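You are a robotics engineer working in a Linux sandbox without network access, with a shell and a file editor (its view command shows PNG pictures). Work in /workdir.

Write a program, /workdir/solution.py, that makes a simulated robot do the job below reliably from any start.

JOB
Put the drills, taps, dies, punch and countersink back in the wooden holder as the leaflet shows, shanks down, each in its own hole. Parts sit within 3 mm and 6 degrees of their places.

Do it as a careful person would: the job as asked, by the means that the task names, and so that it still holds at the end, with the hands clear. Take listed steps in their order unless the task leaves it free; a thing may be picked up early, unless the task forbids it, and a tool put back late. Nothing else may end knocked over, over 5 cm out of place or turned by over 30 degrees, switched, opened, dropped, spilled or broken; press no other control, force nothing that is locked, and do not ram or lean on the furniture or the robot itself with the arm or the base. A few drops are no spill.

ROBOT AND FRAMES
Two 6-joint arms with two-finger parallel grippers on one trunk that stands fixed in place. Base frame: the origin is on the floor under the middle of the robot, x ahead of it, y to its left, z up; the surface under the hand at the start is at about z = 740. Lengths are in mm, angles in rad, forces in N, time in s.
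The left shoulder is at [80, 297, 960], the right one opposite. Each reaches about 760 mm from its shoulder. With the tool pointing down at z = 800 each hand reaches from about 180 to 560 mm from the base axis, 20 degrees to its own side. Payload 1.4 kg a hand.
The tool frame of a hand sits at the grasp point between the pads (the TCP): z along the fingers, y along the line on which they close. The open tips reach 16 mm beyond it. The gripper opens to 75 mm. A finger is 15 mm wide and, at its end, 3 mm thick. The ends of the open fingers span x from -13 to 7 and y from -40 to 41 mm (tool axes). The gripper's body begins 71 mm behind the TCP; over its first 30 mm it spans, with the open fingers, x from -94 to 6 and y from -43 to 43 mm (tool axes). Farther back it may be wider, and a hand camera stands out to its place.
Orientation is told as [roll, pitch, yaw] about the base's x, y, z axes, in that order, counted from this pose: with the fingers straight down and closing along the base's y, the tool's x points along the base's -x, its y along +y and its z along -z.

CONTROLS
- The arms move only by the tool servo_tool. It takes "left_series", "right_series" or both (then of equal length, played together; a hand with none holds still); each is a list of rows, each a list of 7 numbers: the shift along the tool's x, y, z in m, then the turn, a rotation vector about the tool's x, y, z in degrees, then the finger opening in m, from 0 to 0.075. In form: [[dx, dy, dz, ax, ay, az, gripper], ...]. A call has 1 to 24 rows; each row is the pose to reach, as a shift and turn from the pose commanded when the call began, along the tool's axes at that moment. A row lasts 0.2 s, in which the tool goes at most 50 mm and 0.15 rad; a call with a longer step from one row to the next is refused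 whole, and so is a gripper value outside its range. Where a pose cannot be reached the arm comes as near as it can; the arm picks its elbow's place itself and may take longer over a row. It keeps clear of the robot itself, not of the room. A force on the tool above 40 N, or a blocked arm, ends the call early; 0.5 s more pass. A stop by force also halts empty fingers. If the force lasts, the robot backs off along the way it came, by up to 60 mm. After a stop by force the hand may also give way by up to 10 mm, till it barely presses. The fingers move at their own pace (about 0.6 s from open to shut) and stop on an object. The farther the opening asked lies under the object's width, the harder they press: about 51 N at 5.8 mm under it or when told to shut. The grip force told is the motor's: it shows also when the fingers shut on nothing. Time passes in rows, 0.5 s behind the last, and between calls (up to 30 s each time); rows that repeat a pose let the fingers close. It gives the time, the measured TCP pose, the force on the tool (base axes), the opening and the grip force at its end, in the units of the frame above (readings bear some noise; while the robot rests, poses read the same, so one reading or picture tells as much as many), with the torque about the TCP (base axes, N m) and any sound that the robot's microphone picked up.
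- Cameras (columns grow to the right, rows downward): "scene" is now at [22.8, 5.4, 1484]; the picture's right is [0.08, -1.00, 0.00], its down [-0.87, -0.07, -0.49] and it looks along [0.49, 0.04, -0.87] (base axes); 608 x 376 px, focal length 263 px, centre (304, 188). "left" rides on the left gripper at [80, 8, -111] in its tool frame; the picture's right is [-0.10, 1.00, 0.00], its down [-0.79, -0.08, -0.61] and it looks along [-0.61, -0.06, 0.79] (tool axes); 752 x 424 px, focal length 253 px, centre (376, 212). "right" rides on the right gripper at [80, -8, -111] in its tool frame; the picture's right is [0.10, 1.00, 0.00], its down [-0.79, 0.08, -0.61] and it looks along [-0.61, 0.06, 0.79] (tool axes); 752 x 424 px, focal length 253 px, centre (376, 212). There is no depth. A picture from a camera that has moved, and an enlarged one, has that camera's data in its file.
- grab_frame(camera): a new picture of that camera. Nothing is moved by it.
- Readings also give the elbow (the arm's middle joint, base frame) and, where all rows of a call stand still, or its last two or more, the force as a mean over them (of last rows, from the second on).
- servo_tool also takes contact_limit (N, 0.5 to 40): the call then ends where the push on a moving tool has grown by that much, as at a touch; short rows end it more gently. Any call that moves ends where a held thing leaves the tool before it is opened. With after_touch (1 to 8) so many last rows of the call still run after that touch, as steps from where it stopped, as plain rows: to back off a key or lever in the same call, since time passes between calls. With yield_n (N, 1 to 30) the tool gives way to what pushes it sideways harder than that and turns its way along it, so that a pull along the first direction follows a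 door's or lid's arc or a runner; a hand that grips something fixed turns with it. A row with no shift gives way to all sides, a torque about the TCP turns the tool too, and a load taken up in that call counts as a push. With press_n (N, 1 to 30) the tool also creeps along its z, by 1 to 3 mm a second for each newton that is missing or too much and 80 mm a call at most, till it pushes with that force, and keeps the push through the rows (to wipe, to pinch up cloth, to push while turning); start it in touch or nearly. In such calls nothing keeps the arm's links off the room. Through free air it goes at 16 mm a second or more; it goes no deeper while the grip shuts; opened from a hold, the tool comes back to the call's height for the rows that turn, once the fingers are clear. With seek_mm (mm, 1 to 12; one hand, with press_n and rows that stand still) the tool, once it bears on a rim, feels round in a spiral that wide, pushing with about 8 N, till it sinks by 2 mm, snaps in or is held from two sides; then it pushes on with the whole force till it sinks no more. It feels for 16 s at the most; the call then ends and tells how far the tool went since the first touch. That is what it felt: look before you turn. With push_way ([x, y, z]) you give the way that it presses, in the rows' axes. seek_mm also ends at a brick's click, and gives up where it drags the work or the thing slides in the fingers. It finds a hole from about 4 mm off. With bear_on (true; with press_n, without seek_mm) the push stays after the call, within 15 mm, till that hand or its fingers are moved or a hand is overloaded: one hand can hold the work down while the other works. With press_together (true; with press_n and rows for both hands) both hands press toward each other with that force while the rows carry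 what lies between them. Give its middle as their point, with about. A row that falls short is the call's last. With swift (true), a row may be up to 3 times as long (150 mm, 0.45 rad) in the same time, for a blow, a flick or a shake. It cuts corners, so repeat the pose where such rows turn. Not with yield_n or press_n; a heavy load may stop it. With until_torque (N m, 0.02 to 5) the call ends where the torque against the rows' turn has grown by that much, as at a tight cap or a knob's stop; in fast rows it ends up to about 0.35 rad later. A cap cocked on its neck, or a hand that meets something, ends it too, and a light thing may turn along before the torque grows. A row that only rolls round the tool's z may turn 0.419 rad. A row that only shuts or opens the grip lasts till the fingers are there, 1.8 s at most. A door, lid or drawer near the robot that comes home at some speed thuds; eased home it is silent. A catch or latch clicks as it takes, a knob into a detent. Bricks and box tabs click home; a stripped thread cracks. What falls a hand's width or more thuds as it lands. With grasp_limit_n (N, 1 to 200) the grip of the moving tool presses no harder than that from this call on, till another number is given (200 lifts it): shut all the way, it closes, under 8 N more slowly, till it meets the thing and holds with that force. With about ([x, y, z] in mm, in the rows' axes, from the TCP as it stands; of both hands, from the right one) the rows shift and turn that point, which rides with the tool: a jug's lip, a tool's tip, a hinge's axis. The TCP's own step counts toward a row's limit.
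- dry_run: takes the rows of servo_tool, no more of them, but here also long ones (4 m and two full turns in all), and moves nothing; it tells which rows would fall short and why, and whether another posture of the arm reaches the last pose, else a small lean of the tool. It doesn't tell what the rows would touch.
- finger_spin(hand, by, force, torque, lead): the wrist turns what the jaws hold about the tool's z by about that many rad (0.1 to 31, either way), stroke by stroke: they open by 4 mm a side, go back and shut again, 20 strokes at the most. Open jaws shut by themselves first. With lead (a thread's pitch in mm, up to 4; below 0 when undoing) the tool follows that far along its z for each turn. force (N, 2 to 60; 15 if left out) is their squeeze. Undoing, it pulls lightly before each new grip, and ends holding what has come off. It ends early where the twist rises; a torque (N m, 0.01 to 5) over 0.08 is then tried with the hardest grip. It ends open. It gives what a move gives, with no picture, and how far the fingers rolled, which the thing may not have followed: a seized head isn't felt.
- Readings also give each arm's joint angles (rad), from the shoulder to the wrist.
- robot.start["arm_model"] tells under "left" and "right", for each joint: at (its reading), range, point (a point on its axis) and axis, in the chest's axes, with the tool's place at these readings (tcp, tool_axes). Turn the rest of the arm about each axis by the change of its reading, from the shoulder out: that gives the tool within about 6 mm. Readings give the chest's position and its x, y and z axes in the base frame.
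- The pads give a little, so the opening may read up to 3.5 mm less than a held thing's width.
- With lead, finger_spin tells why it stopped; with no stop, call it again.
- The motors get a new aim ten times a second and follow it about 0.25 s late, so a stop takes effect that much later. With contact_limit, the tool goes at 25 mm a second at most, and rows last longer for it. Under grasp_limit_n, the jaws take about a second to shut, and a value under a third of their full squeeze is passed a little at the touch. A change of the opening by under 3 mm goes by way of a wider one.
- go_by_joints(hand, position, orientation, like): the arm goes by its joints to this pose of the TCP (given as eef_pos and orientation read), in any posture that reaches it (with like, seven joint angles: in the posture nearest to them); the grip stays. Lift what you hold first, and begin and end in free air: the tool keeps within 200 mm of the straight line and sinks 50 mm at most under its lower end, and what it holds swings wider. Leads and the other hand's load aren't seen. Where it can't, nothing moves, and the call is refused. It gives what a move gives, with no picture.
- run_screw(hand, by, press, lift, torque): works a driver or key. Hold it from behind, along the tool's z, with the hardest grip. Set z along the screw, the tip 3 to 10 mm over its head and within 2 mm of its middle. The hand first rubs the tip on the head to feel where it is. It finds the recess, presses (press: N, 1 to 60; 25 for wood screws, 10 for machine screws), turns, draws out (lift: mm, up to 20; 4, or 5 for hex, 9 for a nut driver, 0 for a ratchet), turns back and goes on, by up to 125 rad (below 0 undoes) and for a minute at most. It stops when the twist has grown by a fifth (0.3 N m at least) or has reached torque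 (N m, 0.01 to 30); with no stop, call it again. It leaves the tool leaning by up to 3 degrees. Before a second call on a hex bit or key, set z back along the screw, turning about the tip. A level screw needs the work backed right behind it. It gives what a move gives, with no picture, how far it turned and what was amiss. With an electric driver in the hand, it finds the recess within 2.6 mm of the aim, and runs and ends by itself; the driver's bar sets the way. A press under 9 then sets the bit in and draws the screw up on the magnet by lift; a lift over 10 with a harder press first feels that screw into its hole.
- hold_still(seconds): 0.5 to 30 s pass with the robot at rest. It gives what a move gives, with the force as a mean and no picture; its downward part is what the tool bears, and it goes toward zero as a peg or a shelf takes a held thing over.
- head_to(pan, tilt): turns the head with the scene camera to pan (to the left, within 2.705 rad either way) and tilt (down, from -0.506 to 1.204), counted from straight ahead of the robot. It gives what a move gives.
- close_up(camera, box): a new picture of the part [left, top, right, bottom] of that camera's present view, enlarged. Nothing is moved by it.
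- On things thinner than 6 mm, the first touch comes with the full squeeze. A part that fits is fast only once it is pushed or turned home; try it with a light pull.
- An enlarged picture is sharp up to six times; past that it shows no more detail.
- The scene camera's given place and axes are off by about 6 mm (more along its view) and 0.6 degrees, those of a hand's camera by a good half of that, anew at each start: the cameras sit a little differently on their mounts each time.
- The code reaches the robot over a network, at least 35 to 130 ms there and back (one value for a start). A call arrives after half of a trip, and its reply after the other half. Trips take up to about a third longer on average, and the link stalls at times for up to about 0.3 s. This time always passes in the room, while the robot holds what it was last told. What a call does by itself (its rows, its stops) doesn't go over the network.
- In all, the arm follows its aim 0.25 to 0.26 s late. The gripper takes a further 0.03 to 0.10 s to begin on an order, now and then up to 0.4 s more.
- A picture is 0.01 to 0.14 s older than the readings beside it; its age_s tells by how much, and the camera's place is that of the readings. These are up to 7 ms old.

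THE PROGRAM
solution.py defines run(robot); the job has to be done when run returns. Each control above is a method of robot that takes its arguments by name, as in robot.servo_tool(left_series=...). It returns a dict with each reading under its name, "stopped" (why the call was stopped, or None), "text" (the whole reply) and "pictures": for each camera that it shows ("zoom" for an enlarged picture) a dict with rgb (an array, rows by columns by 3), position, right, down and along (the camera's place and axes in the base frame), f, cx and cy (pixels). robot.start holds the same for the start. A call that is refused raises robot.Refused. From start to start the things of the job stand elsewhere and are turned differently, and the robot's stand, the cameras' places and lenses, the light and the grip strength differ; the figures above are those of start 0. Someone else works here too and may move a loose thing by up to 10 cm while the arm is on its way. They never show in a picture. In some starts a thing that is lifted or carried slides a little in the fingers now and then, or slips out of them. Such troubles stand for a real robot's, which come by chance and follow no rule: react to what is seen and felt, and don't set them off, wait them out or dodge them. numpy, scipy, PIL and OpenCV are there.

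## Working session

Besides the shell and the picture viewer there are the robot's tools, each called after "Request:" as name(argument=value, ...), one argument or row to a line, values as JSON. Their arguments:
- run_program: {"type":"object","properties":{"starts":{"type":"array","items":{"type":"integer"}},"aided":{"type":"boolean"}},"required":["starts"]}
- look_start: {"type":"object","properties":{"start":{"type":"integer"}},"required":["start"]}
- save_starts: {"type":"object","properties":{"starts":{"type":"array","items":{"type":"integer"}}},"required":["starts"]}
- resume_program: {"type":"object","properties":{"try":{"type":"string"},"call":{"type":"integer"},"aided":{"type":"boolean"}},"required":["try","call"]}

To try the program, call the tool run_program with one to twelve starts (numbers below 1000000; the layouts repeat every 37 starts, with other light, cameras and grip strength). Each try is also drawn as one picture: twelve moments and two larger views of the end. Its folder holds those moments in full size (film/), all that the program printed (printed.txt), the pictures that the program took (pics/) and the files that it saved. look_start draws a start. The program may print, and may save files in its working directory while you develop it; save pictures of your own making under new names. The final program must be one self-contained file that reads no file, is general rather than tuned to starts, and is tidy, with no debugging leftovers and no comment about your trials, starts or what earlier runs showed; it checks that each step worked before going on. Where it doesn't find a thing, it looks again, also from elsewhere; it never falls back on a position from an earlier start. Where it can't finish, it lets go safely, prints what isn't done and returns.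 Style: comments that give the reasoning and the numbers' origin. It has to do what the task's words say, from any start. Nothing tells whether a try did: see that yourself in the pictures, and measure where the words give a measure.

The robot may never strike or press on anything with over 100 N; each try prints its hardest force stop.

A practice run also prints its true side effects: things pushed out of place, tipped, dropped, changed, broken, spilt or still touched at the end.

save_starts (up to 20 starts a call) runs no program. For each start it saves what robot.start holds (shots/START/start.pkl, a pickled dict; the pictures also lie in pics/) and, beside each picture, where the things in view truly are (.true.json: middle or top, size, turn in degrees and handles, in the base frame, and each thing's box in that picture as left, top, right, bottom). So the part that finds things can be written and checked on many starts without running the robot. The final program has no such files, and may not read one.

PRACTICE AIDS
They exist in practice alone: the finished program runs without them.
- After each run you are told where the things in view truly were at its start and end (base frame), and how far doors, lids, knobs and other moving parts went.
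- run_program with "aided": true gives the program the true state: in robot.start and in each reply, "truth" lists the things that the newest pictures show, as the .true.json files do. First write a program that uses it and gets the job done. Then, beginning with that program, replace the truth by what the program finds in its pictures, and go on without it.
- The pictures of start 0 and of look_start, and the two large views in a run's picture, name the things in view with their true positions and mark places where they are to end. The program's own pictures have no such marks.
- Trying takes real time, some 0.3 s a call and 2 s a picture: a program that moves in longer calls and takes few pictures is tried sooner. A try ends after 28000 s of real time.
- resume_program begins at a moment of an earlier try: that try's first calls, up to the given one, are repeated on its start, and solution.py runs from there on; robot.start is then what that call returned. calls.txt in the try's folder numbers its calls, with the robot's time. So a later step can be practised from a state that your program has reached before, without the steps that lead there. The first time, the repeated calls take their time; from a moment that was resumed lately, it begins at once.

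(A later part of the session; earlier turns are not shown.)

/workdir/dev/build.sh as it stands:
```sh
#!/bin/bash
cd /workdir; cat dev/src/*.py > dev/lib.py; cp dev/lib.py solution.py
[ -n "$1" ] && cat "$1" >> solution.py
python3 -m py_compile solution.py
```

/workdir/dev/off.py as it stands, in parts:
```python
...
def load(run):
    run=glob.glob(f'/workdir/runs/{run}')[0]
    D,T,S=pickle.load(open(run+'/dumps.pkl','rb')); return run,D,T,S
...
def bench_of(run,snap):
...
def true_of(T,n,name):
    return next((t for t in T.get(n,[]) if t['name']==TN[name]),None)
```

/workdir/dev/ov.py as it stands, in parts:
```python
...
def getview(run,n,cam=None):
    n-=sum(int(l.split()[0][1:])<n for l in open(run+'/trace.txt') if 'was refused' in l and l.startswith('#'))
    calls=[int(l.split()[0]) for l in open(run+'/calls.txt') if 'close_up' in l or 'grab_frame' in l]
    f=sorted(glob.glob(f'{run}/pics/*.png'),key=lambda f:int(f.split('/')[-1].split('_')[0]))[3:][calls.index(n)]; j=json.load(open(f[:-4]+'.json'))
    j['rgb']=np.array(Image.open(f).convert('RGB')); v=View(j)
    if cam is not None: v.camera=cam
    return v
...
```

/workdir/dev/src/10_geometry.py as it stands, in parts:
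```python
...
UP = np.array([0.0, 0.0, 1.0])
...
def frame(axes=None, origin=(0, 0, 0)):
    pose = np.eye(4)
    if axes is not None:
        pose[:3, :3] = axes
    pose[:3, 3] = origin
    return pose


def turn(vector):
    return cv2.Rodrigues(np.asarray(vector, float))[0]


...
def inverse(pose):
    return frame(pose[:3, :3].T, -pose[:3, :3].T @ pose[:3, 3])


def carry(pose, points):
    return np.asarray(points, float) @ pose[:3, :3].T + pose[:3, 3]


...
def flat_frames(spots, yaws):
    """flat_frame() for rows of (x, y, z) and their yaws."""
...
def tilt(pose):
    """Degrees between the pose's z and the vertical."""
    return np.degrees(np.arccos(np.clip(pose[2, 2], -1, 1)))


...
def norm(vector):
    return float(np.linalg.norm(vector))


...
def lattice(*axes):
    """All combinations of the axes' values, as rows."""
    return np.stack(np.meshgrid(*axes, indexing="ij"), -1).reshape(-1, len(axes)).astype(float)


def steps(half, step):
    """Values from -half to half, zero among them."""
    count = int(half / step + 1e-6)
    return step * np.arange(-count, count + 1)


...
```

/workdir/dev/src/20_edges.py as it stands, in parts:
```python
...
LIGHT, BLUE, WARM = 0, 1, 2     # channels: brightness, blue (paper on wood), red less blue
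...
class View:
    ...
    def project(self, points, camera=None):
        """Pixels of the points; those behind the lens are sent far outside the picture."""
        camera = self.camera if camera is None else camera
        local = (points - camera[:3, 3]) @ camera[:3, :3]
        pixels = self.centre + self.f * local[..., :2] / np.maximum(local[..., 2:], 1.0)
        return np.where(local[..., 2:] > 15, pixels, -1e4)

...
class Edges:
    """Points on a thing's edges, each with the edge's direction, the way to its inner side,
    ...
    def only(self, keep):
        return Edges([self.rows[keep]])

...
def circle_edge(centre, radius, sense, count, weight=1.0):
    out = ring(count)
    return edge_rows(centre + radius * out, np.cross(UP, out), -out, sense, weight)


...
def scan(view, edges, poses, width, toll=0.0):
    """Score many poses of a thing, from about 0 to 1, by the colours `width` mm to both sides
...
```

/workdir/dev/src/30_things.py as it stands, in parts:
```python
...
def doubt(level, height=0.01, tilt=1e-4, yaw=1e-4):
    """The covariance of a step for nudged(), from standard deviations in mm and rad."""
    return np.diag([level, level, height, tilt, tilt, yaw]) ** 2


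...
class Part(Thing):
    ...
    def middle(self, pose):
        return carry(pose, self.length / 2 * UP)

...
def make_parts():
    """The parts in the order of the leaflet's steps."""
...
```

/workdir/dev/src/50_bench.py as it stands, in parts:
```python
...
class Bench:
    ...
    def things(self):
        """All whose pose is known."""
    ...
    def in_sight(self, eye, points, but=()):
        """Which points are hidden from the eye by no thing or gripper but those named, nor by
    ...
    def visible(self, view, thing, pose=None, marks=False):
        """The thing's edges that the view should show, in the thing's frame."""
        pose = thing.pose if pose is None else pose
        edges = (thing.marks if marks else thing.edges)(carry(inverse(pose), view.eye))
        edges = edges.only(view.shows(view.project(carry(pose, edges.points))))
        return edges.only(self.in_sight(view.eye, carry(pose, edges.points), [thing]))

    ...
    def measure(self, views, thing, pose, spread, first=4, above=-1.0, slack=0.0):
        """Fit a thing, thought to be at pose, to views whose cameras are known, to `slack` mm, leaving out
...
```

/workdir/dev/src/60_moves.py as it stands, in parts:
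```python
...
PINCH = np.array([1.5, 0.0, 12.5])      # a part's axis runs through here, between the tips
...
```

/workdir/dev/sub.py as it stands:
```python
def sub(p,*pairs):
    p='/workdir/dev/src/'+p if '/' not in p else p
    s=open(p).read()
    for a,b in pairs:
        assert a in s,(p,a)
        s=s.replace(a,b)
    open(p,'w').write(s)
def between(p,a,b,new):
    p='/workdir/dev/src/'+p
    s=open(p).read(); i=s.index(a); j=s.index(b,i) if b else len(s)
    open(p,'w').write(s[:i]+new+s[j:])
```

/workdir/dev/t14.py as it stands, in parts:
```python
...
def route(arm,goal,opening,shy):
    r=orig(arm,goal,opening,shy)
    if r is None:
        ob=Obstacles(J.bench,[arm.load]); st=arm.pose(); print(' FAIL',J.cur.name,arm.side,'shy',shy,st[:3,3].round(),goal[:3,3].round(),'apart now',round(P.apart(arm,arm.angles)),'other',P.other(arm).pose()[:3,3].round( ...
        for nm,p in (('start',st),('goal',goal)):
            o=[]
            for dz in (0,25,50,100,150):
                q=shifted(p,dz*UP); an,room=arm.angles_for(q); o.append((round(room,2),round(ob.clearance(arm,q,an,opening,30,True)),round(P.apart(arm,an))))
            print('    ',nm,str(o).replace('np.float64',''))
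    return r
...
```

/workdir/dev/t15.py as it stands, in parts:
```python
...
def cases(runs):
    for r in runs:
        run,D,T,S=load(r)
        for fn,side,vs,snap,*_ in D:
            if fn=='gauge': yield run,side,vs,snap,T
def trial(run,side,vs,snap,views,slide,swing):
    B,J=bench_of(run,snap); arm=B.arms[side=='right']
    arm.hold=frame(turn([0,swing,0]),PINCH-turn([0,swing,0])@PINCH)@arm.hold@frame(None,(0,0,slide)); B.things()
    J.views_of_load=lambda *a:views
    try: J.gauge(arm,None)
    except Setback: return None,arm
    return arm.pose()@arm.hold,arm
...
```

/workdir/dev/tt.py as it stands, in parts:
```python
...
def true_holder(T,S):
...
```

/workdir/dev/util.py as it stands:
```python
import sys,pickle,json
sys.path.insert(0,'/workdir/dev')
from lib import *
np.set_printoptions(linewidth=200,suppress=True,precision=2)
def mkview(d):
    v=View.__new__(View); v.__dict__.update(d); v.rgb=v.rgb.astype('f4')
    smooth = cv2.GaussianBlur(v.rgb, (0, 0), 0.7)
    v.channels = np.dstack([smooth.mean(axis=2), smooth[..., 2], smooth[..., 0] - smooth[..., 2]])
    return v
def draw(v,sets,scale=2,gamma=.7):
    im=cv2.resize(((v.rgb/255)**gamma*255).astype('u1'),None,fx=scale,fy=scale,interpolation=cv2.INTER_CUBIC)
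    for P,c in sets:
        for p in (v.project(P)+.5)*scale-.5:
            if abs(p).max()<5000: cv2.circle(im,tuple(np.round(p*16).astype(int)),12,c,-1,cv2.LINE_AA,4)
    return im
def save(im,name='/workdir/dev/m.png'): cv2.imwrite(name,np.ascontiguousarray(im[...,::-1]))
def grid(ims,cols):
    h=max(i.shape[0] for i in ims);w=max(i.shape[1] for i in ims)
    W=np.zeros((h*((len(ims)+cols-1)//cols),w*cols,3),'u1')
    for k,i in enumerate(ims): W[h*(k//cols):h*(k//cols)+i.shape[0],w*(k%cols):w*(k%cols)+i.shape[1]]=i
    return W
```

```bash
cd /workdir/dev; cat > t32.py <<'E'
# per search: best true and best false quality
from tt import *
for r in sys.argv[1:]:
  for rr in sorted(glob.glob(f'/workdir/runs/{r}*')):
    run,D,T,S=load(rr.split('/')[-1]); H=inverse(true_holder(T,S)); P={p.name:p for p in make_parts()}; cur=None; out=[]
    for d in D:
        if d[0]=='stray': cur=[d[2][0][0],d[4],[]]; out.append(cur); Hp=inverse(d[3]['things']['Holder'][0])
        if d[0]=='refine':
            q,pose=d[6]; n=d[2][0][0]; t=next((true_of(T,m,d[4]) for m in range(cur[0],cur[0]+30) if true_of(T,m,d[4])),None)
            m=carry(Hp,P[d[4]].middle(pose)); e=norm(m-carry(H,t['centre'])) if t else 999
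            cur[2].append((round(q,2),int(e),int(tilt(pose)))); cur[3:]=[t and (carry(H,t['centre']).round().astype(int).tolist(),round(t['tilt']))]
    for c in out: print(rr[-10:],c[0],c[1],c[3:],sorted(c[2],reverse=True)[:4])
E
python3 t32.py 025 | sed 's/np.float64//g' | cut -c1-190
```

```text
25_start10 55 14 mm drill [([-171, 271, -733], 90)] [((0.66), 794, 0), ((0.63), 736, 89), ((0.57), 761, 90), ((0.56), 791, 0)]
25_start10 108 10.2 mm drill [([100, -81, 5], 90)] [((1.25), 4, 88), ((0.85), 21, 67), ((0.75), 3, 90), ((0.3), 19, 113)]
25_start10 128 10.2 mm drill [([93, -31, 5], 90)] [((1.29), 1, 92), ((1.29), 1, 92), ((0.84), 25, 63), ((0.8), 31, 120)]
25_start10 144 10.2 mm drill [([97, -31, 5], 90)] [((1.09), 21, 68), ((1.09), 4, 89), ((0.92), 48, 57), ((0.91), 31, 64)]
25_start10 161 10.2 mm drill [([97, -31, 5], 90)] [((1.66), 1, 89), ((1.62), 3, 89), ((1.62), 1, 91), ((1.52), 26, 62)]
25_start10 213 10.2 mm drill [([99, -31, 5], 90)] [((1.69), 1, 89), ((1.17), 2, 90), ((1.11), 29, 118), ((0.72), 44, 58)]
25_start10 247 8.5 mm drill [([-30, 10, 59], 0)] [((1.6), 149, 88), ((1.32), 151, 89), ((1.19), 1, 0), ((1.11), 148, 89)]
25_start10 275 8.5 mm drill [([-30, 10, 59], 0)] [((1.27), 157, 89), ((0.74), 155, 88), ((0.69), 132, 85), ((0.61), 161, 86)]
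25_start10 311 8.5 mm drill [([-70, 15, 24], 90)] [((1.28), 75, 88), ((1.27), 74, 89), ((1.06), 84, 91), ((0.79), 74, 92)]
25_start10 327 8.5 mm drill [([-70, 15, 24], 90)] [((1.53), 76, 90), ((1.43), 75, 88), ((1.34), 1, 90), ((1.18), 83, 83)]
25_start10 343 8.5 mm drill [([-70, 15, 24], 90)] [((1.63), 78, 90), ((1.53), 77, 89), ((1.38), 75, 89), ((0.82), 74, 91)]
25_start10 496 M12 tap [([0, -98, 45], 0)] [((0.94), 0, 0), ((0.9), 195, 86), ((0.88), 193, 89), ((0.76), 197, 87)]
25_start10 667 M12 die [([-48, -98, 22], 0)] [((0.82), 0, 0), ((0.77), 0, 1)]
25_start10 729 M8 die [([-125, -48, 4], 0)] [((0.97), 1, 0), ((0.35), 89, 2), ((0.3), 81, 7)]
25_start10 866 10.2 mm drill [([-147, 28, 5], 90)] [((0.79), 74, 66), ((0.65), 94, 91), ((0.62), 94, 88), ((0.39), 182, 88)]
25_start10 891 10.2 mm drill [([-147, 28, 5], 90)] [((1.69), 1, 90), ((1.02), 3, 89)]
25_start10 934 8.5 mm drill [([-63, 53, 4], 90)] [((1.38), 1, 89), ((1.3), 1, 89), ((0.79), 4, 89), ((0.78), 4, 87)]
25_start10 1197 8.5 mm drill [([-148, -9, 4], 90)] [((1.63), 0, 90), ((1.6), 1, 90), ((1.53), 0, 90), ((1.01), 3, 87)]
25_start10 1232 8.5 mm drill [([-137, 33, 4], 90)] [((1.53), 0, 90), ((1.53), 0, 90), ((1.01), 2, 89), ((0.95), 2, 90)]
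25_start10 1245 8.5 mm drill [([-137, 33, 4], 90)] [((1.72), 0, 89), ((1.62), 2, 89), ((1.61), 0, 90), ((1.06), 2, 90)]
25_start10 1251 M8 die [([-51, 19, 24], 180)] [((0.22), 17, 14), ((0.21), 199, 3), ((-0.12), 238, 2), ((-0.18), 192, 2)]
25_start10 1263 M8 die [([-51, 19, 24], 180)] [((0.46), 16, 20), ((0.3), 226, 6), ((0.18), 235, 3), ((-0.06), 199, 2)]
25_start10 1273 M8 die [([-51, 19, 24], 180)] [((0.96), 0, 1), ((0.11), 22, 4), ((0.09), 37, 3), ((0.03), 19, 2)]
025_start9 140 6.8 mm drill [([-34, 65, 37], 0)] [((1.28), 0, 0), ((0.73), 107, 67), ((0.61), 114, 61), ((0.49), 36, 110)]
025_start9 231 M16 tap [([0, 80, 33], 90)] [((0.9), 9, 90), ((0.64), 45, 87), ((0.52), 8, 87), ((0.47), 12, 88)]
025_start9 432 countersink [([-182, -18, 27], 0)] [((1.12), 0, 0)]
025_start9 597 M8 die [([-101, -36, 4], 0)] [((1.0), 0, 1), ((0.26), 149, 4), ((0.25), 64, 3)]
```

```bash
cd /workdir/dev; cat t15.py; ls ../runs | tr '\n' ' '
```

```text
# gauge with perturbed priors
from off import *
import lib
rng=np.random.default_rng(0)
def cases(runs):
    for r in runs:
        run,D,T,S=load(r)
        for fn,side,vs,snap,*_ in D:
            if fn=='gauge': yield run,side,vs,snap,T
def trial(run,side,vs,snap,views,slide,swing):
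    B,J=bench_of(run,snap); arm=B.arms[side=='right']
    arm.hold=frame(turn([0,swing,0]),PINCH-turn([0,swing,0])@PINCH)@arm.hold@frame(None,(0,0,slide)); B.things()
    J.views_of_load=lambda *a:views
    try: J.gauge(arm,None)
    except Setback: return None,arm
    return arm.pose()@arm.hold,arm
if __name__=='__main__':
  import os; lib.TOLL=float(os.environ.get('TOLL',.15))
  bad=0;n=0
  for run,side,vs,snap,T in cases(sys.argv[2:]):
    name=snap['arms'][side=='right']['load']
    if sys.argv[1] not in name+' all': continue
    views=[getview(run,*v) for v in vs]; t=true_of(T,vs[-1][0],name) or true_of(T,vs[0][0],name)
    ref,arm=trial(run,side,vs,snap,views,0,0); o=[]
    if ref is None: print(run[-6:],name,'REF FAILED'); continue
    dz=carry(ref,arm.load.length/2*UP)[2]-(t['centre'][2] if t else np.nan); tilt=np.degrees(np.arccos(ref[2,2]))
    for slide,swing in ((3,0),(7,.05),(12,-.1),(18,0),(0,.3)):
        if arm.load.kind=='die': slide/=4
        p,_=trial(run,side,vs,snap,views,slide,swing); n+=1
        e=99 if p is None else norm(p[:3,3]-ref[:3,3])
        if e>1.5: bad+=1; o.append(f'{slide}/{swing}:{e:.0f}')
    if o or abs(dz)>1.5 or t and abs(tilt-t['tilt'])>2: print(run[-6:],vs[0][0],name,f'dz {dz:.1f} tilt {tilt:.0f}/{t and t["tilt"]}',*o)
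  print('bad',bad,'of',n)
002_start1 004_start22 005_start10 005_start15 005_start16 005_start2 005_start21 005_start3 006_start21 007_start15 008_start22 009_start22 010_start22 011_start22 012_start22 013_start22 014_start0 014_start10 014_start13 014_start14 014_start18 014_start2 014_start25 014_start27 014_start3 014_start32 014_start35 014_start6 015_start0 016_start0 017_start0 018_start0 019_start0 020_start0 020_start1 020_start3 020_start4 021_start1 021_start3 021_start4 022_start1 022_start3 022_start4 022_start5 022_start6 022_start7 023_start10 023_start11 023_start12 023_start2 023_start8 023_start9 024_start10 024_start9 025_start10 025_start9 
```

```bash
cd /workdir/dev; export OMP_NUM_THREADS=1; time python3 t15.py die '022*1' '022*3' '022*4' '022*5' '022*6' '022*7' '025*9' '025*10' 2>&1 | tail -30
```

```text
start1 471 M10 die dz 0.4 tilt 1/2 1.75/0.05:2 3.0/-0.1:2
start1 485 M10 die dz -1.0 tilt 0/0 0.0/0.3:2
start5 520 M12 die dz 0.1 tilt 2/2 0.75/0:2
start5 546 M10 die dz -0.3 tilt 3/1 3.0/-0.1:2
start5 569 M10 die dz -1.0 tilt 3/5
start5 614 M8 die dz -0.3 tilt 3/1
start9 622 M8 die dz -4.0 tilt 24/1 1.75/0.05:6 3.0/-0.1:6 4.5/0:7 0.0/0.3:3
tart10 685 M10 die dz -1.1 tilt 1/1 1.75/0.05:3
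tart10 769 M8 die dz 7.1 tilt 16/1 0.75/0:4 1.75/0.05:99 3.0/-0.1:3 4.5/0:4
tart10 1294 M8 die dz -1.2 tilt 1/179
bad 14 of 180
real	0m15.185s
user	0m14.567s
sys	0m0.231s
```

```bash
cd /workdir/dev; cat > t33.py <<'E'
from t15 import *
ims=[]
for r,n0 in (('025*9',622),('025*10',769),('025*10',685),('022*5',569)):
  for run,side,vs,snap,T in cases([r]):
    if vs[0][0]!=n0: continue
    views=[getview(run,*v) for v in vs]; B,J=bench_of(run,snap); arm=B.arms[side=='right']; prior=arm.pose()@arm.hold; part=arm.load
    ref,arm=trial(run,side,vs,snap,views,0,0)
    for v in views:
        im=draw(v,[(carry(prior,B.visible(v,part,prior).points),(0,255,0)),(carry(ref,B.visible(v,part,ref).points),(255,0,0))],1,.8)
        c=v.project(prior[None,:3,3])[0].astype(int); ims.append(im[max(0,c[1]-130):c[1]+130,max(0,c[0]-150):c[0]+150])
save(grid(ims,4))
E
python3 t33.py && echo ok
```

```text
ok
```

View /workdir/dev/m.png

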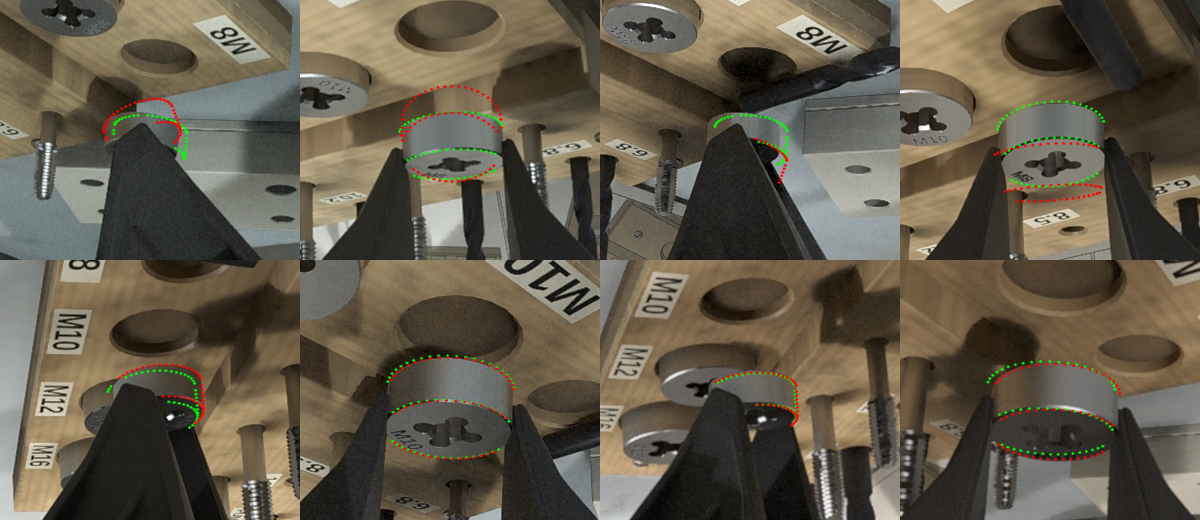

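```bash
cd /workdir/dev; export OMP_NUM_THREADS=1; python3 - <<'E'
from sub import *
between('70_job.py',"        pose = arm.pose() @ arm.hold\n        models = [bench.visible","        if part.kind != \"die\":\n            pose = bench.measure",'''        pose = arm.pose() @ arm.hold
        models = [bench.visible(view, part, pose, marks=part.kind == "die") for view in views]

        def likeliest(poses, width, costs, toll=0.0, first=0):
            scores = sum(scan(view, edges, poses, width, toll) for view, edges in zip(views[first:], models[first:]))
            return poses[np.argmax(scores - costs)]

        swings, slides = lattice(np.radians(steps(30, 1.5)), np.arange(-4.5, 7, 1.5)).T
        turns = np.array([frame(turn([0, a, 0]), PINCH - turn([0, a, 0]) @ PINCH) for a in swings])
        poses = arm.pose() @ turns @ arm.hold @ flat_frames(np.outer(slides, -UP), 0)
        # From the side the finger hides most of a die, so that begins with the hand's own view.
        pose = likeliest(poses, 1.5, 0.2 * np.abs(swings) + 0.002 * np.abs(slides), first=-(part.kind == "die"))
        shifts = lattice(steps(4, 1), steps(4, 1), steps(3, 1))
        pose = likeliest(flat_frames(shifts, 0) @ pose, 1.0, 0.005 * np.linalg.norm(shifts, axis=1))
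''')
E
./build.sh; python3 t15.py die '022*1' '022*3' '022*4' '022*5' '022*6' '022*7' '025*9' '025*10' 2>&1 | tail -30
```

```text
start1 409 M16 die dz -0.9 tilt 1/1 0.75/0:99
start1 471 M10 die dz -0.4 tilt 2/2 0.75/0:2 1.75/0.05:5
start1 485 M10 die dz -0.4 tilt 4/0 0.75/0:5 1.75/0.05:8 3.0/-0.1:8 4.5/0:9 0.0/0.3:7
start4 525 M8 die dz -1.1 tilt 2/1 0.75/0:3
start5 520 M12 die dz -0.1 tilt 2/2 3.0/-0.1:2 0.0/0.3:5
start5 569 M10 die dz -1.0 tilt 3/5
start5 614 M8 die dz -0.3 tilt 2/1 0.0/0.3:3
start6 515 M8 die dz -0.9 tilt 1/1 0.0/0.3:5
start7 487 M8 die dz -0.8 tilt 2/1 0.0/0.3:7
start7 504 M8 die dz 3.3 tilt 13/7 0.75/0:3 1.75/0.05:99 4.5/0:5 0.0/0.3:99
start9 491 M16 die dz -0.3 tilt 1/1 1.75/0.05:99
start9 559 M10 die dz -1.1 tilt 2/1 3.0/-0.1:3 4.5/0:9
start9 622 M8 die dz -1.6 tilt 5/1 3.0/-0.1:2 0.0/0.3:2
tart10 769 M8 die dz -1.1 tilt 1/1 0.0/0.3:2
tart10 1294 M8 die dz -1.1 tilt 1/179
bad 24 of 180
```

```bash
cd /workdir/dev; export OMP_NUM_THREADS=1; cat > t34.py <<'E'
# die gauge variants, judged by true height and tilt
from t15 import *
def gauge(J,arm,views,mode):
    bench,part=J.bench,arm.load; pose=arm.pose()@arm.hold
    def model(view,pose):
        e=bench.visible(view,part,pose)
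        if mode['cut']:
            c=Edges([circle_edge(part.length*UP,0.55*part.radius,(LIGHT,-1),mode['cut'])])
            c=c.only(bench.in_sight(view.eye,carry(pose,c.points),[part])); e=Edges([e.rows,c.rows])
        return e
    models=[model(v,pose) for v in views]
    def likeliest(poses,width,costs):
        return poses[np.argmax(sum(w*scan(v,e,poses,width) for v,e,w in zip(views,models,(mode['w'],1)))-costs)]
    sw,dx,dz=lattice(np.radians(steps(mode['sw'],3)),steps(4,1),np.arange(-4,7,1)).T
    turns=np.array([frame(turn([0,a,0]),PINCH-turn([0,a,0])@PINCH+(x,0,0)) for a,x in zip(sw,dx)])
    poses=arm.pose()@turns@arm.hold@flat_frames(np.outer(dz,-UP),0)
    pose=likeliest(poses,mode['wd'],mode['c']*(0.2*abs(sw)+0.004*np.hypot(dx,dz)))
    shifts=lattice(steps(2,1),steps(2,1),steps(2,1))
    pose=likeliest(flat_frames(shifts,0)@pose,1.0,0.005*np.linalg.norm(shifts,axis=1))
    pose,_,share,_=bench.measure(views,part,pose,doubt(2,1,0.03),2)
    return pose,share
C=[(run,side,vs,snap,T,[getview(run,*v) for v in vs]) for run,side,vs,snap,T in cases(['022*1','022*3','022*4','022*5','022*6','022*7','025*9','025*10']) if 'die' in snap['arms'][side=='right']['load']]
base=dict(cut=0,w=1,sw=18,wd=1.5,c=1)
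for ch in eval(sys.argv[1]):
    mode={**base,**ch}; bad=[];good=[]
    for run,side,vs,snap,T,views in C:
        for slide,swing,x in ((0,0,0),(1,0,2),(2,.05,-2),(3,-.1,0),(4.5,0,1),(0,.2,0)):
            B,J=bench_of(run,snap); arm=B.arms[side=='right']; name=arm.load.name
            t=true_of(T,vs[-1][0],name) or true_of(T,vs[0][0],name)
            if not t or t['tilt']>90: continue
            arm.hold=frame(turn([0,swing,0]),PINCH-turn([0,swing,0])@PINCH+(x,0,0))@arm.hold@frame(None,(0,0,slide)); B.things()
            p,share=gauge(J,arm,views,mode)
            ok=abs(arm.load.middle(p)[2]-t['centre'][2]+.6)<1.5 and abs(tilt(p)-t['tilt'])<4.5
            (good if ok else bad).append(round(share,2))
    print(ch,'bad',len(bad),'of',len(good)+len(bad),np.sort(bad)[::-1][:8],'good low',np.percentile(good,[0,5,20]))
E
(python3 t34.py "[{},dict(cut=16),dict(cut=16,c=2)]" & python3 t34.py "[dict(wd=1),dict(cut=16,wd=1),dict(cut=16,w=.5)]"; wait)
```

```text
{'wd': 1} bad 0 of 210 [] good low [0.41 0.71 0.85]
{'cut': 16, 'wd': 1} bad 2 of 210 [0.6  0.32] good low [0.28 0.75 0.84]
{'cut': 16, 'w': 0.5} bad 4 of 210 [0.56 0.55 0.43 0.38] good low [0.35 0.73 0.85]
{} bad 0 of 210 [] good low [0.4  0.7  0.85]
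{'cut': 16} bad 8 of 210 [0.62 0.56 0.55 0.53 0.42 0.42 0.41 0.23] good low [0.35 0.66 0.85]
{'cut': 16, 'c': 2} bad 4 of 210 [0.62 0.56 0.44 0.23] good low [0.28 0.71 0.85]
```

```bash
cd /workdir/dev; export OMP_NUM_THREADS=1; python3 - <<'E'
from sub import *
between('70_job.py',"        pose = arm.pose() @ arm.hold\n        models = [bench.visible","        if part.kind != \"die\":\n            pose = bench.measure",'''        models = [bench.visible(view, part, arm.pose() @ arm.hold) for view in views]

        def likeliest(poses, width, costs, toll=0.0):
            scores = sum(scan(view, edges, poses, width, toll) for view, edges in zip(views, models))
            return poses[np.argmax(scores - costs)]

        swings = np.radians(steps(18, 3) if part.kind == "die" else steps(30, 1.5))
        swung = np.array([frame(turn([0, a, 0]), PINCH - turn([0, a, 0]) @ PINCH) for a in swings])
        index, ahead, slides = lattice(range(len(swings)), steps(4, 1), np.arange(-4, 7)).T
        index = index.astype(int)
        poses = (arm.pose() @ flat_frames(np.outer(ahead, (1, 0, 0)), 0) @ swung[index] @ arm.hold
                 @ flat_frames(np.outer(slides, -UP), 0))
        pose = likeliest(poses, 1.5, 0.2 * np.abs(swings[index]) + 0.004 * np.hypot(ahead, slides))
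        shifts = lattice(steps(2, 1), steps(2, 1), steps(2, 1))
        pose = likeliest(flat_frames(shifts, 0) @ pose, 1.0, 0.005 * np.linalg.norm(shifts, axis=1))
''')
E
./build.sh; (python3 t15.py all '022*1' '022*3' '022*4' '025*9' > /tmp/a & python3 t15.py all '022*5' '022*6' '022*7'  '025*10' > /tmp/b; wait); cat /tmp/a /tmp/b
```

```text
start1 38 14 mm drill dz -1.6 tilt 2/2
start1 66 10.2 mm drill dz 0.1 tilt 1/0 7/0.05:3
start1 112 8.5 mm drill dz -0.4 tilt 1/0 12/-0.1:99 18/0:99
start1 249 M12 tap dz 0.9 tilt 0/1 18/0:9
start1 284 M10 tap dz -0.3 tilt 0/0 12/-0.1:2
start1 347 countersink dz -0.7 tilt 0/0 18/0:2
start1 471 M10 die dz -0.4 tilt 2/2 4.5/0:2
start3 365 countersink dz -0.9 tilt 2/2 12/-0.1:14
start4 50 14 mm drill dz -14.4 tilt 2/1 3/0:14 7/0.05:14 12/-0.1:14 18/0:14 0/0.3:14
start4 281 M10 tap dz -0.3 tilt 1/1 18/0:16
start4 317 M8 tap dz -1.2 tilt 0/0 12/-0.1:9 18/0:8
start4 525 M8 die dz -1.1 tilt 2/1 0.0/0.3:4
start9 32 14 mm drill dz -0.5 tilt 1/1 0/0.3:12
start9 284 M16 tap dz -0.3 tilt 4/4 12/-0.1:4
start9 450 countersink dz -0.4 tilt 1/2 12/-0.1:4
bad 20 of 275
start5 569 M10 die dz -1.0 tilt 3/5
start7 205 M16 tap dz -0.6 tilt 1/1 18/0:18
start7 265 M10 tap dz -0.4 tilt 1/1 18/0:99
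start7 504 M8 die dz -0.8 tilt 6/7 0.0/0.3:3
tart10 523 M10 tap dz -0.8 tilt 1/1 18/0:9
tart10 589 countersink dz -0.3 tilt 1/1 12/-0.1:4
tart10 1137 8.5 mm drill dz -0.7 tilt 1/1 12/-0.1:5 18/0:5 0/0.3:5
tart10 1294 M8 die dz -1.1 tilt 1/179
bad 8 of 360
```

```bash
cd /workdir/dev; export OMP_NUM_THREADS=1; cat > t33.py <<'E'
from t15 import *
ims=[]
for r,n0,sl,sw in eval(sys.argv[1]):
  for run,side,vs,snap,T in cases([r]):
    if vs[0][0]!=n0: continue
    views=[getview(run,*v) for v in vs]; B,J=bench_of(run,snap); arm=B.arms[side=='right']; prior=arm.pose()@arm.hold; part=arm.load
    ref,arm=trial(run,side,vs,snap,views,sl,sw)
    for v in views:
        im=draw(v,[(carry(prior,B.visible(v,part,prior).points),(0,255,0))]+([(carry(ref,B.visible(v,part,ref).points),(255,0,0))] if ref is not None else []),1,.8)
        c=v.project(prior[None,:3,3])[0].astype(int); ims.append(im[max(0,c[1]-130):c[1]+170,max(0,c[0]-150):c[0]+150])
save(grid(ims,4))
E
python3 t33.py "[('022*4',50,0,0),('025*10',1137,0,0),('025*9',32,0,.3),('022*3',365,12,-.1)]" && echo ok
```

```text
ok
```

View /workdir/dev/m.png

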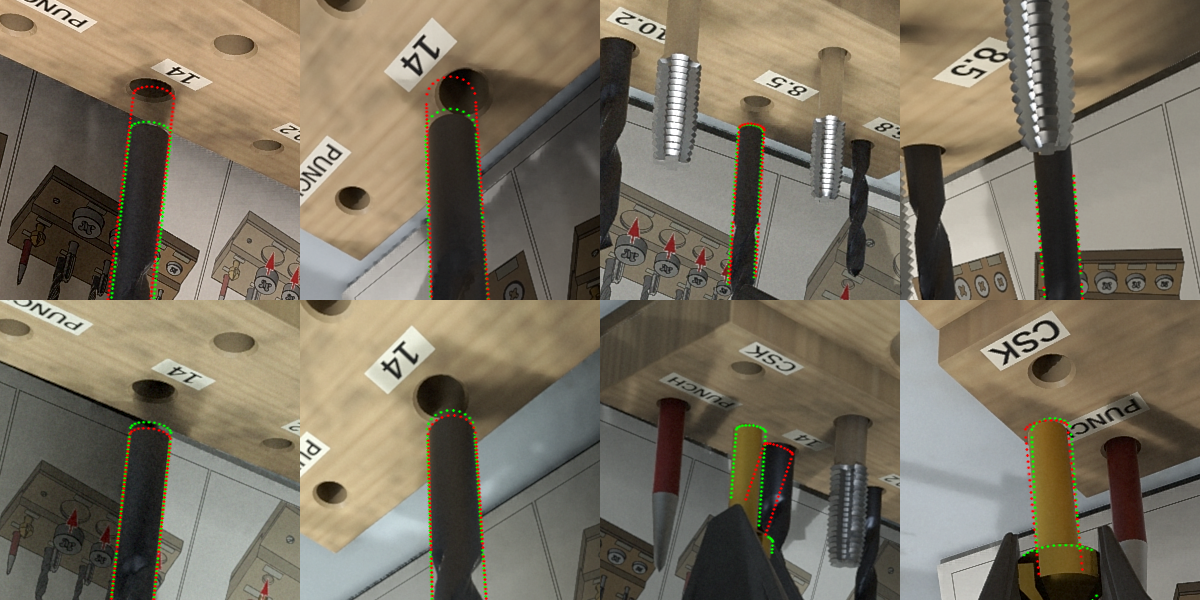

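```bash
cd /workdir/dev; grep -E "^#(29[5-9]|30[0-9]|31[0-9]) " ../runs/025_start9/trace.txt | cut -c1-170; python3 - <<'E'
from off import *
run,D,T,S=load('025_start9'); last=None
for n in sorted(T):
    t=next((t for t in T[n] if 'rack' in t['name']),None)
    if t and (last is None or norm(np.array(t['centre'])-last)>.5): print(n,t['centre'],t['yaw']); last=np.array(t['centre'])
E
python3 ov.py 025_start9 1 2 301 302 303 310
```

```text
#295 orient right False [347] [0.59] [0.26 -0.04 0.18 0 -0 0] [-0 0]
#295 sunk [0.48 -0.35 -20.13] [-0.5 1.5 1.9]
#298 orient left False [388] [0.93] [-0.11 -0.08 -0.03 -0 -0 0] [0 0]
#299 orient right False [263 46] [0.71 0.83] [-0.91 0.65 -0.58 -0 0 0] [0.06 0.17]
#299 check M16 tap [0.59 0.78]
#299 settle M16 tap [0.59 -0.66 0.71] 0.74
#299 grip M12 tap [left 30 27]
#301 orient left False [307 88] [0.89 0.23] [0.73 -3.84 1.36 -0.01 -0 -0] [0.07 0.27]
#302 orient left False [114 85] [1 0.19] [-0.14 -0.22 -0.32 -0 -0 0] [0.12 0.63]
#303 orient left False [308 85] [0.93 0.25] [0.06 0.02 -0.08 -0 -0 -0] [0.05 0.05]
#303 rack [0.18 0.14 0.46] [1.06 0.98 0.35] [0.16 0.14 0.74] [0.19 0.19 0.28]
#303 SETBACK the rack is not where it was
#305 grip M12 tap [left 50 27]
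#309 orient left False [217] [0.86] [0.24 2.74 -1.43 0.01 0 0] [-0 -0]
#310 orient left False [223] [0.77] [-0 -0.4 -0.23 0 0 0] [0 0]
#311 orient left False [226] [0.86] [-0.02 0.02 0.02 0 0 0] [0 0]
#311 rack [0.21 0.19 0.06] [0.16 0.15 0.1] [0.01 0 0] [0.41 0.39 0.05]
#311 SETBACK the rack is not where it was
#314 grip M12 tap [left 30 27]
#316 orient left False [285 88] [0.94 0.97] [1.02 -2.4 1.83 -0.01 -0.01 0] [0.43 0.32]
#317 orient left False [97 87] [1 0.93] [-0.03 -0.1 0.53 0 -0 0] [-0.19 0.19]
2 [426.0, 266.0, 752.0] -120.0
54 [425.0, 266.0, 752.0] -120.0
259 [427.0, 271.0, 752.0] -118.0
```

```bash
cd /workdir/dev; python3 ov.py 025_start9 0.8 2 301 302 309 310 && echo ok
```

```text
ok
```

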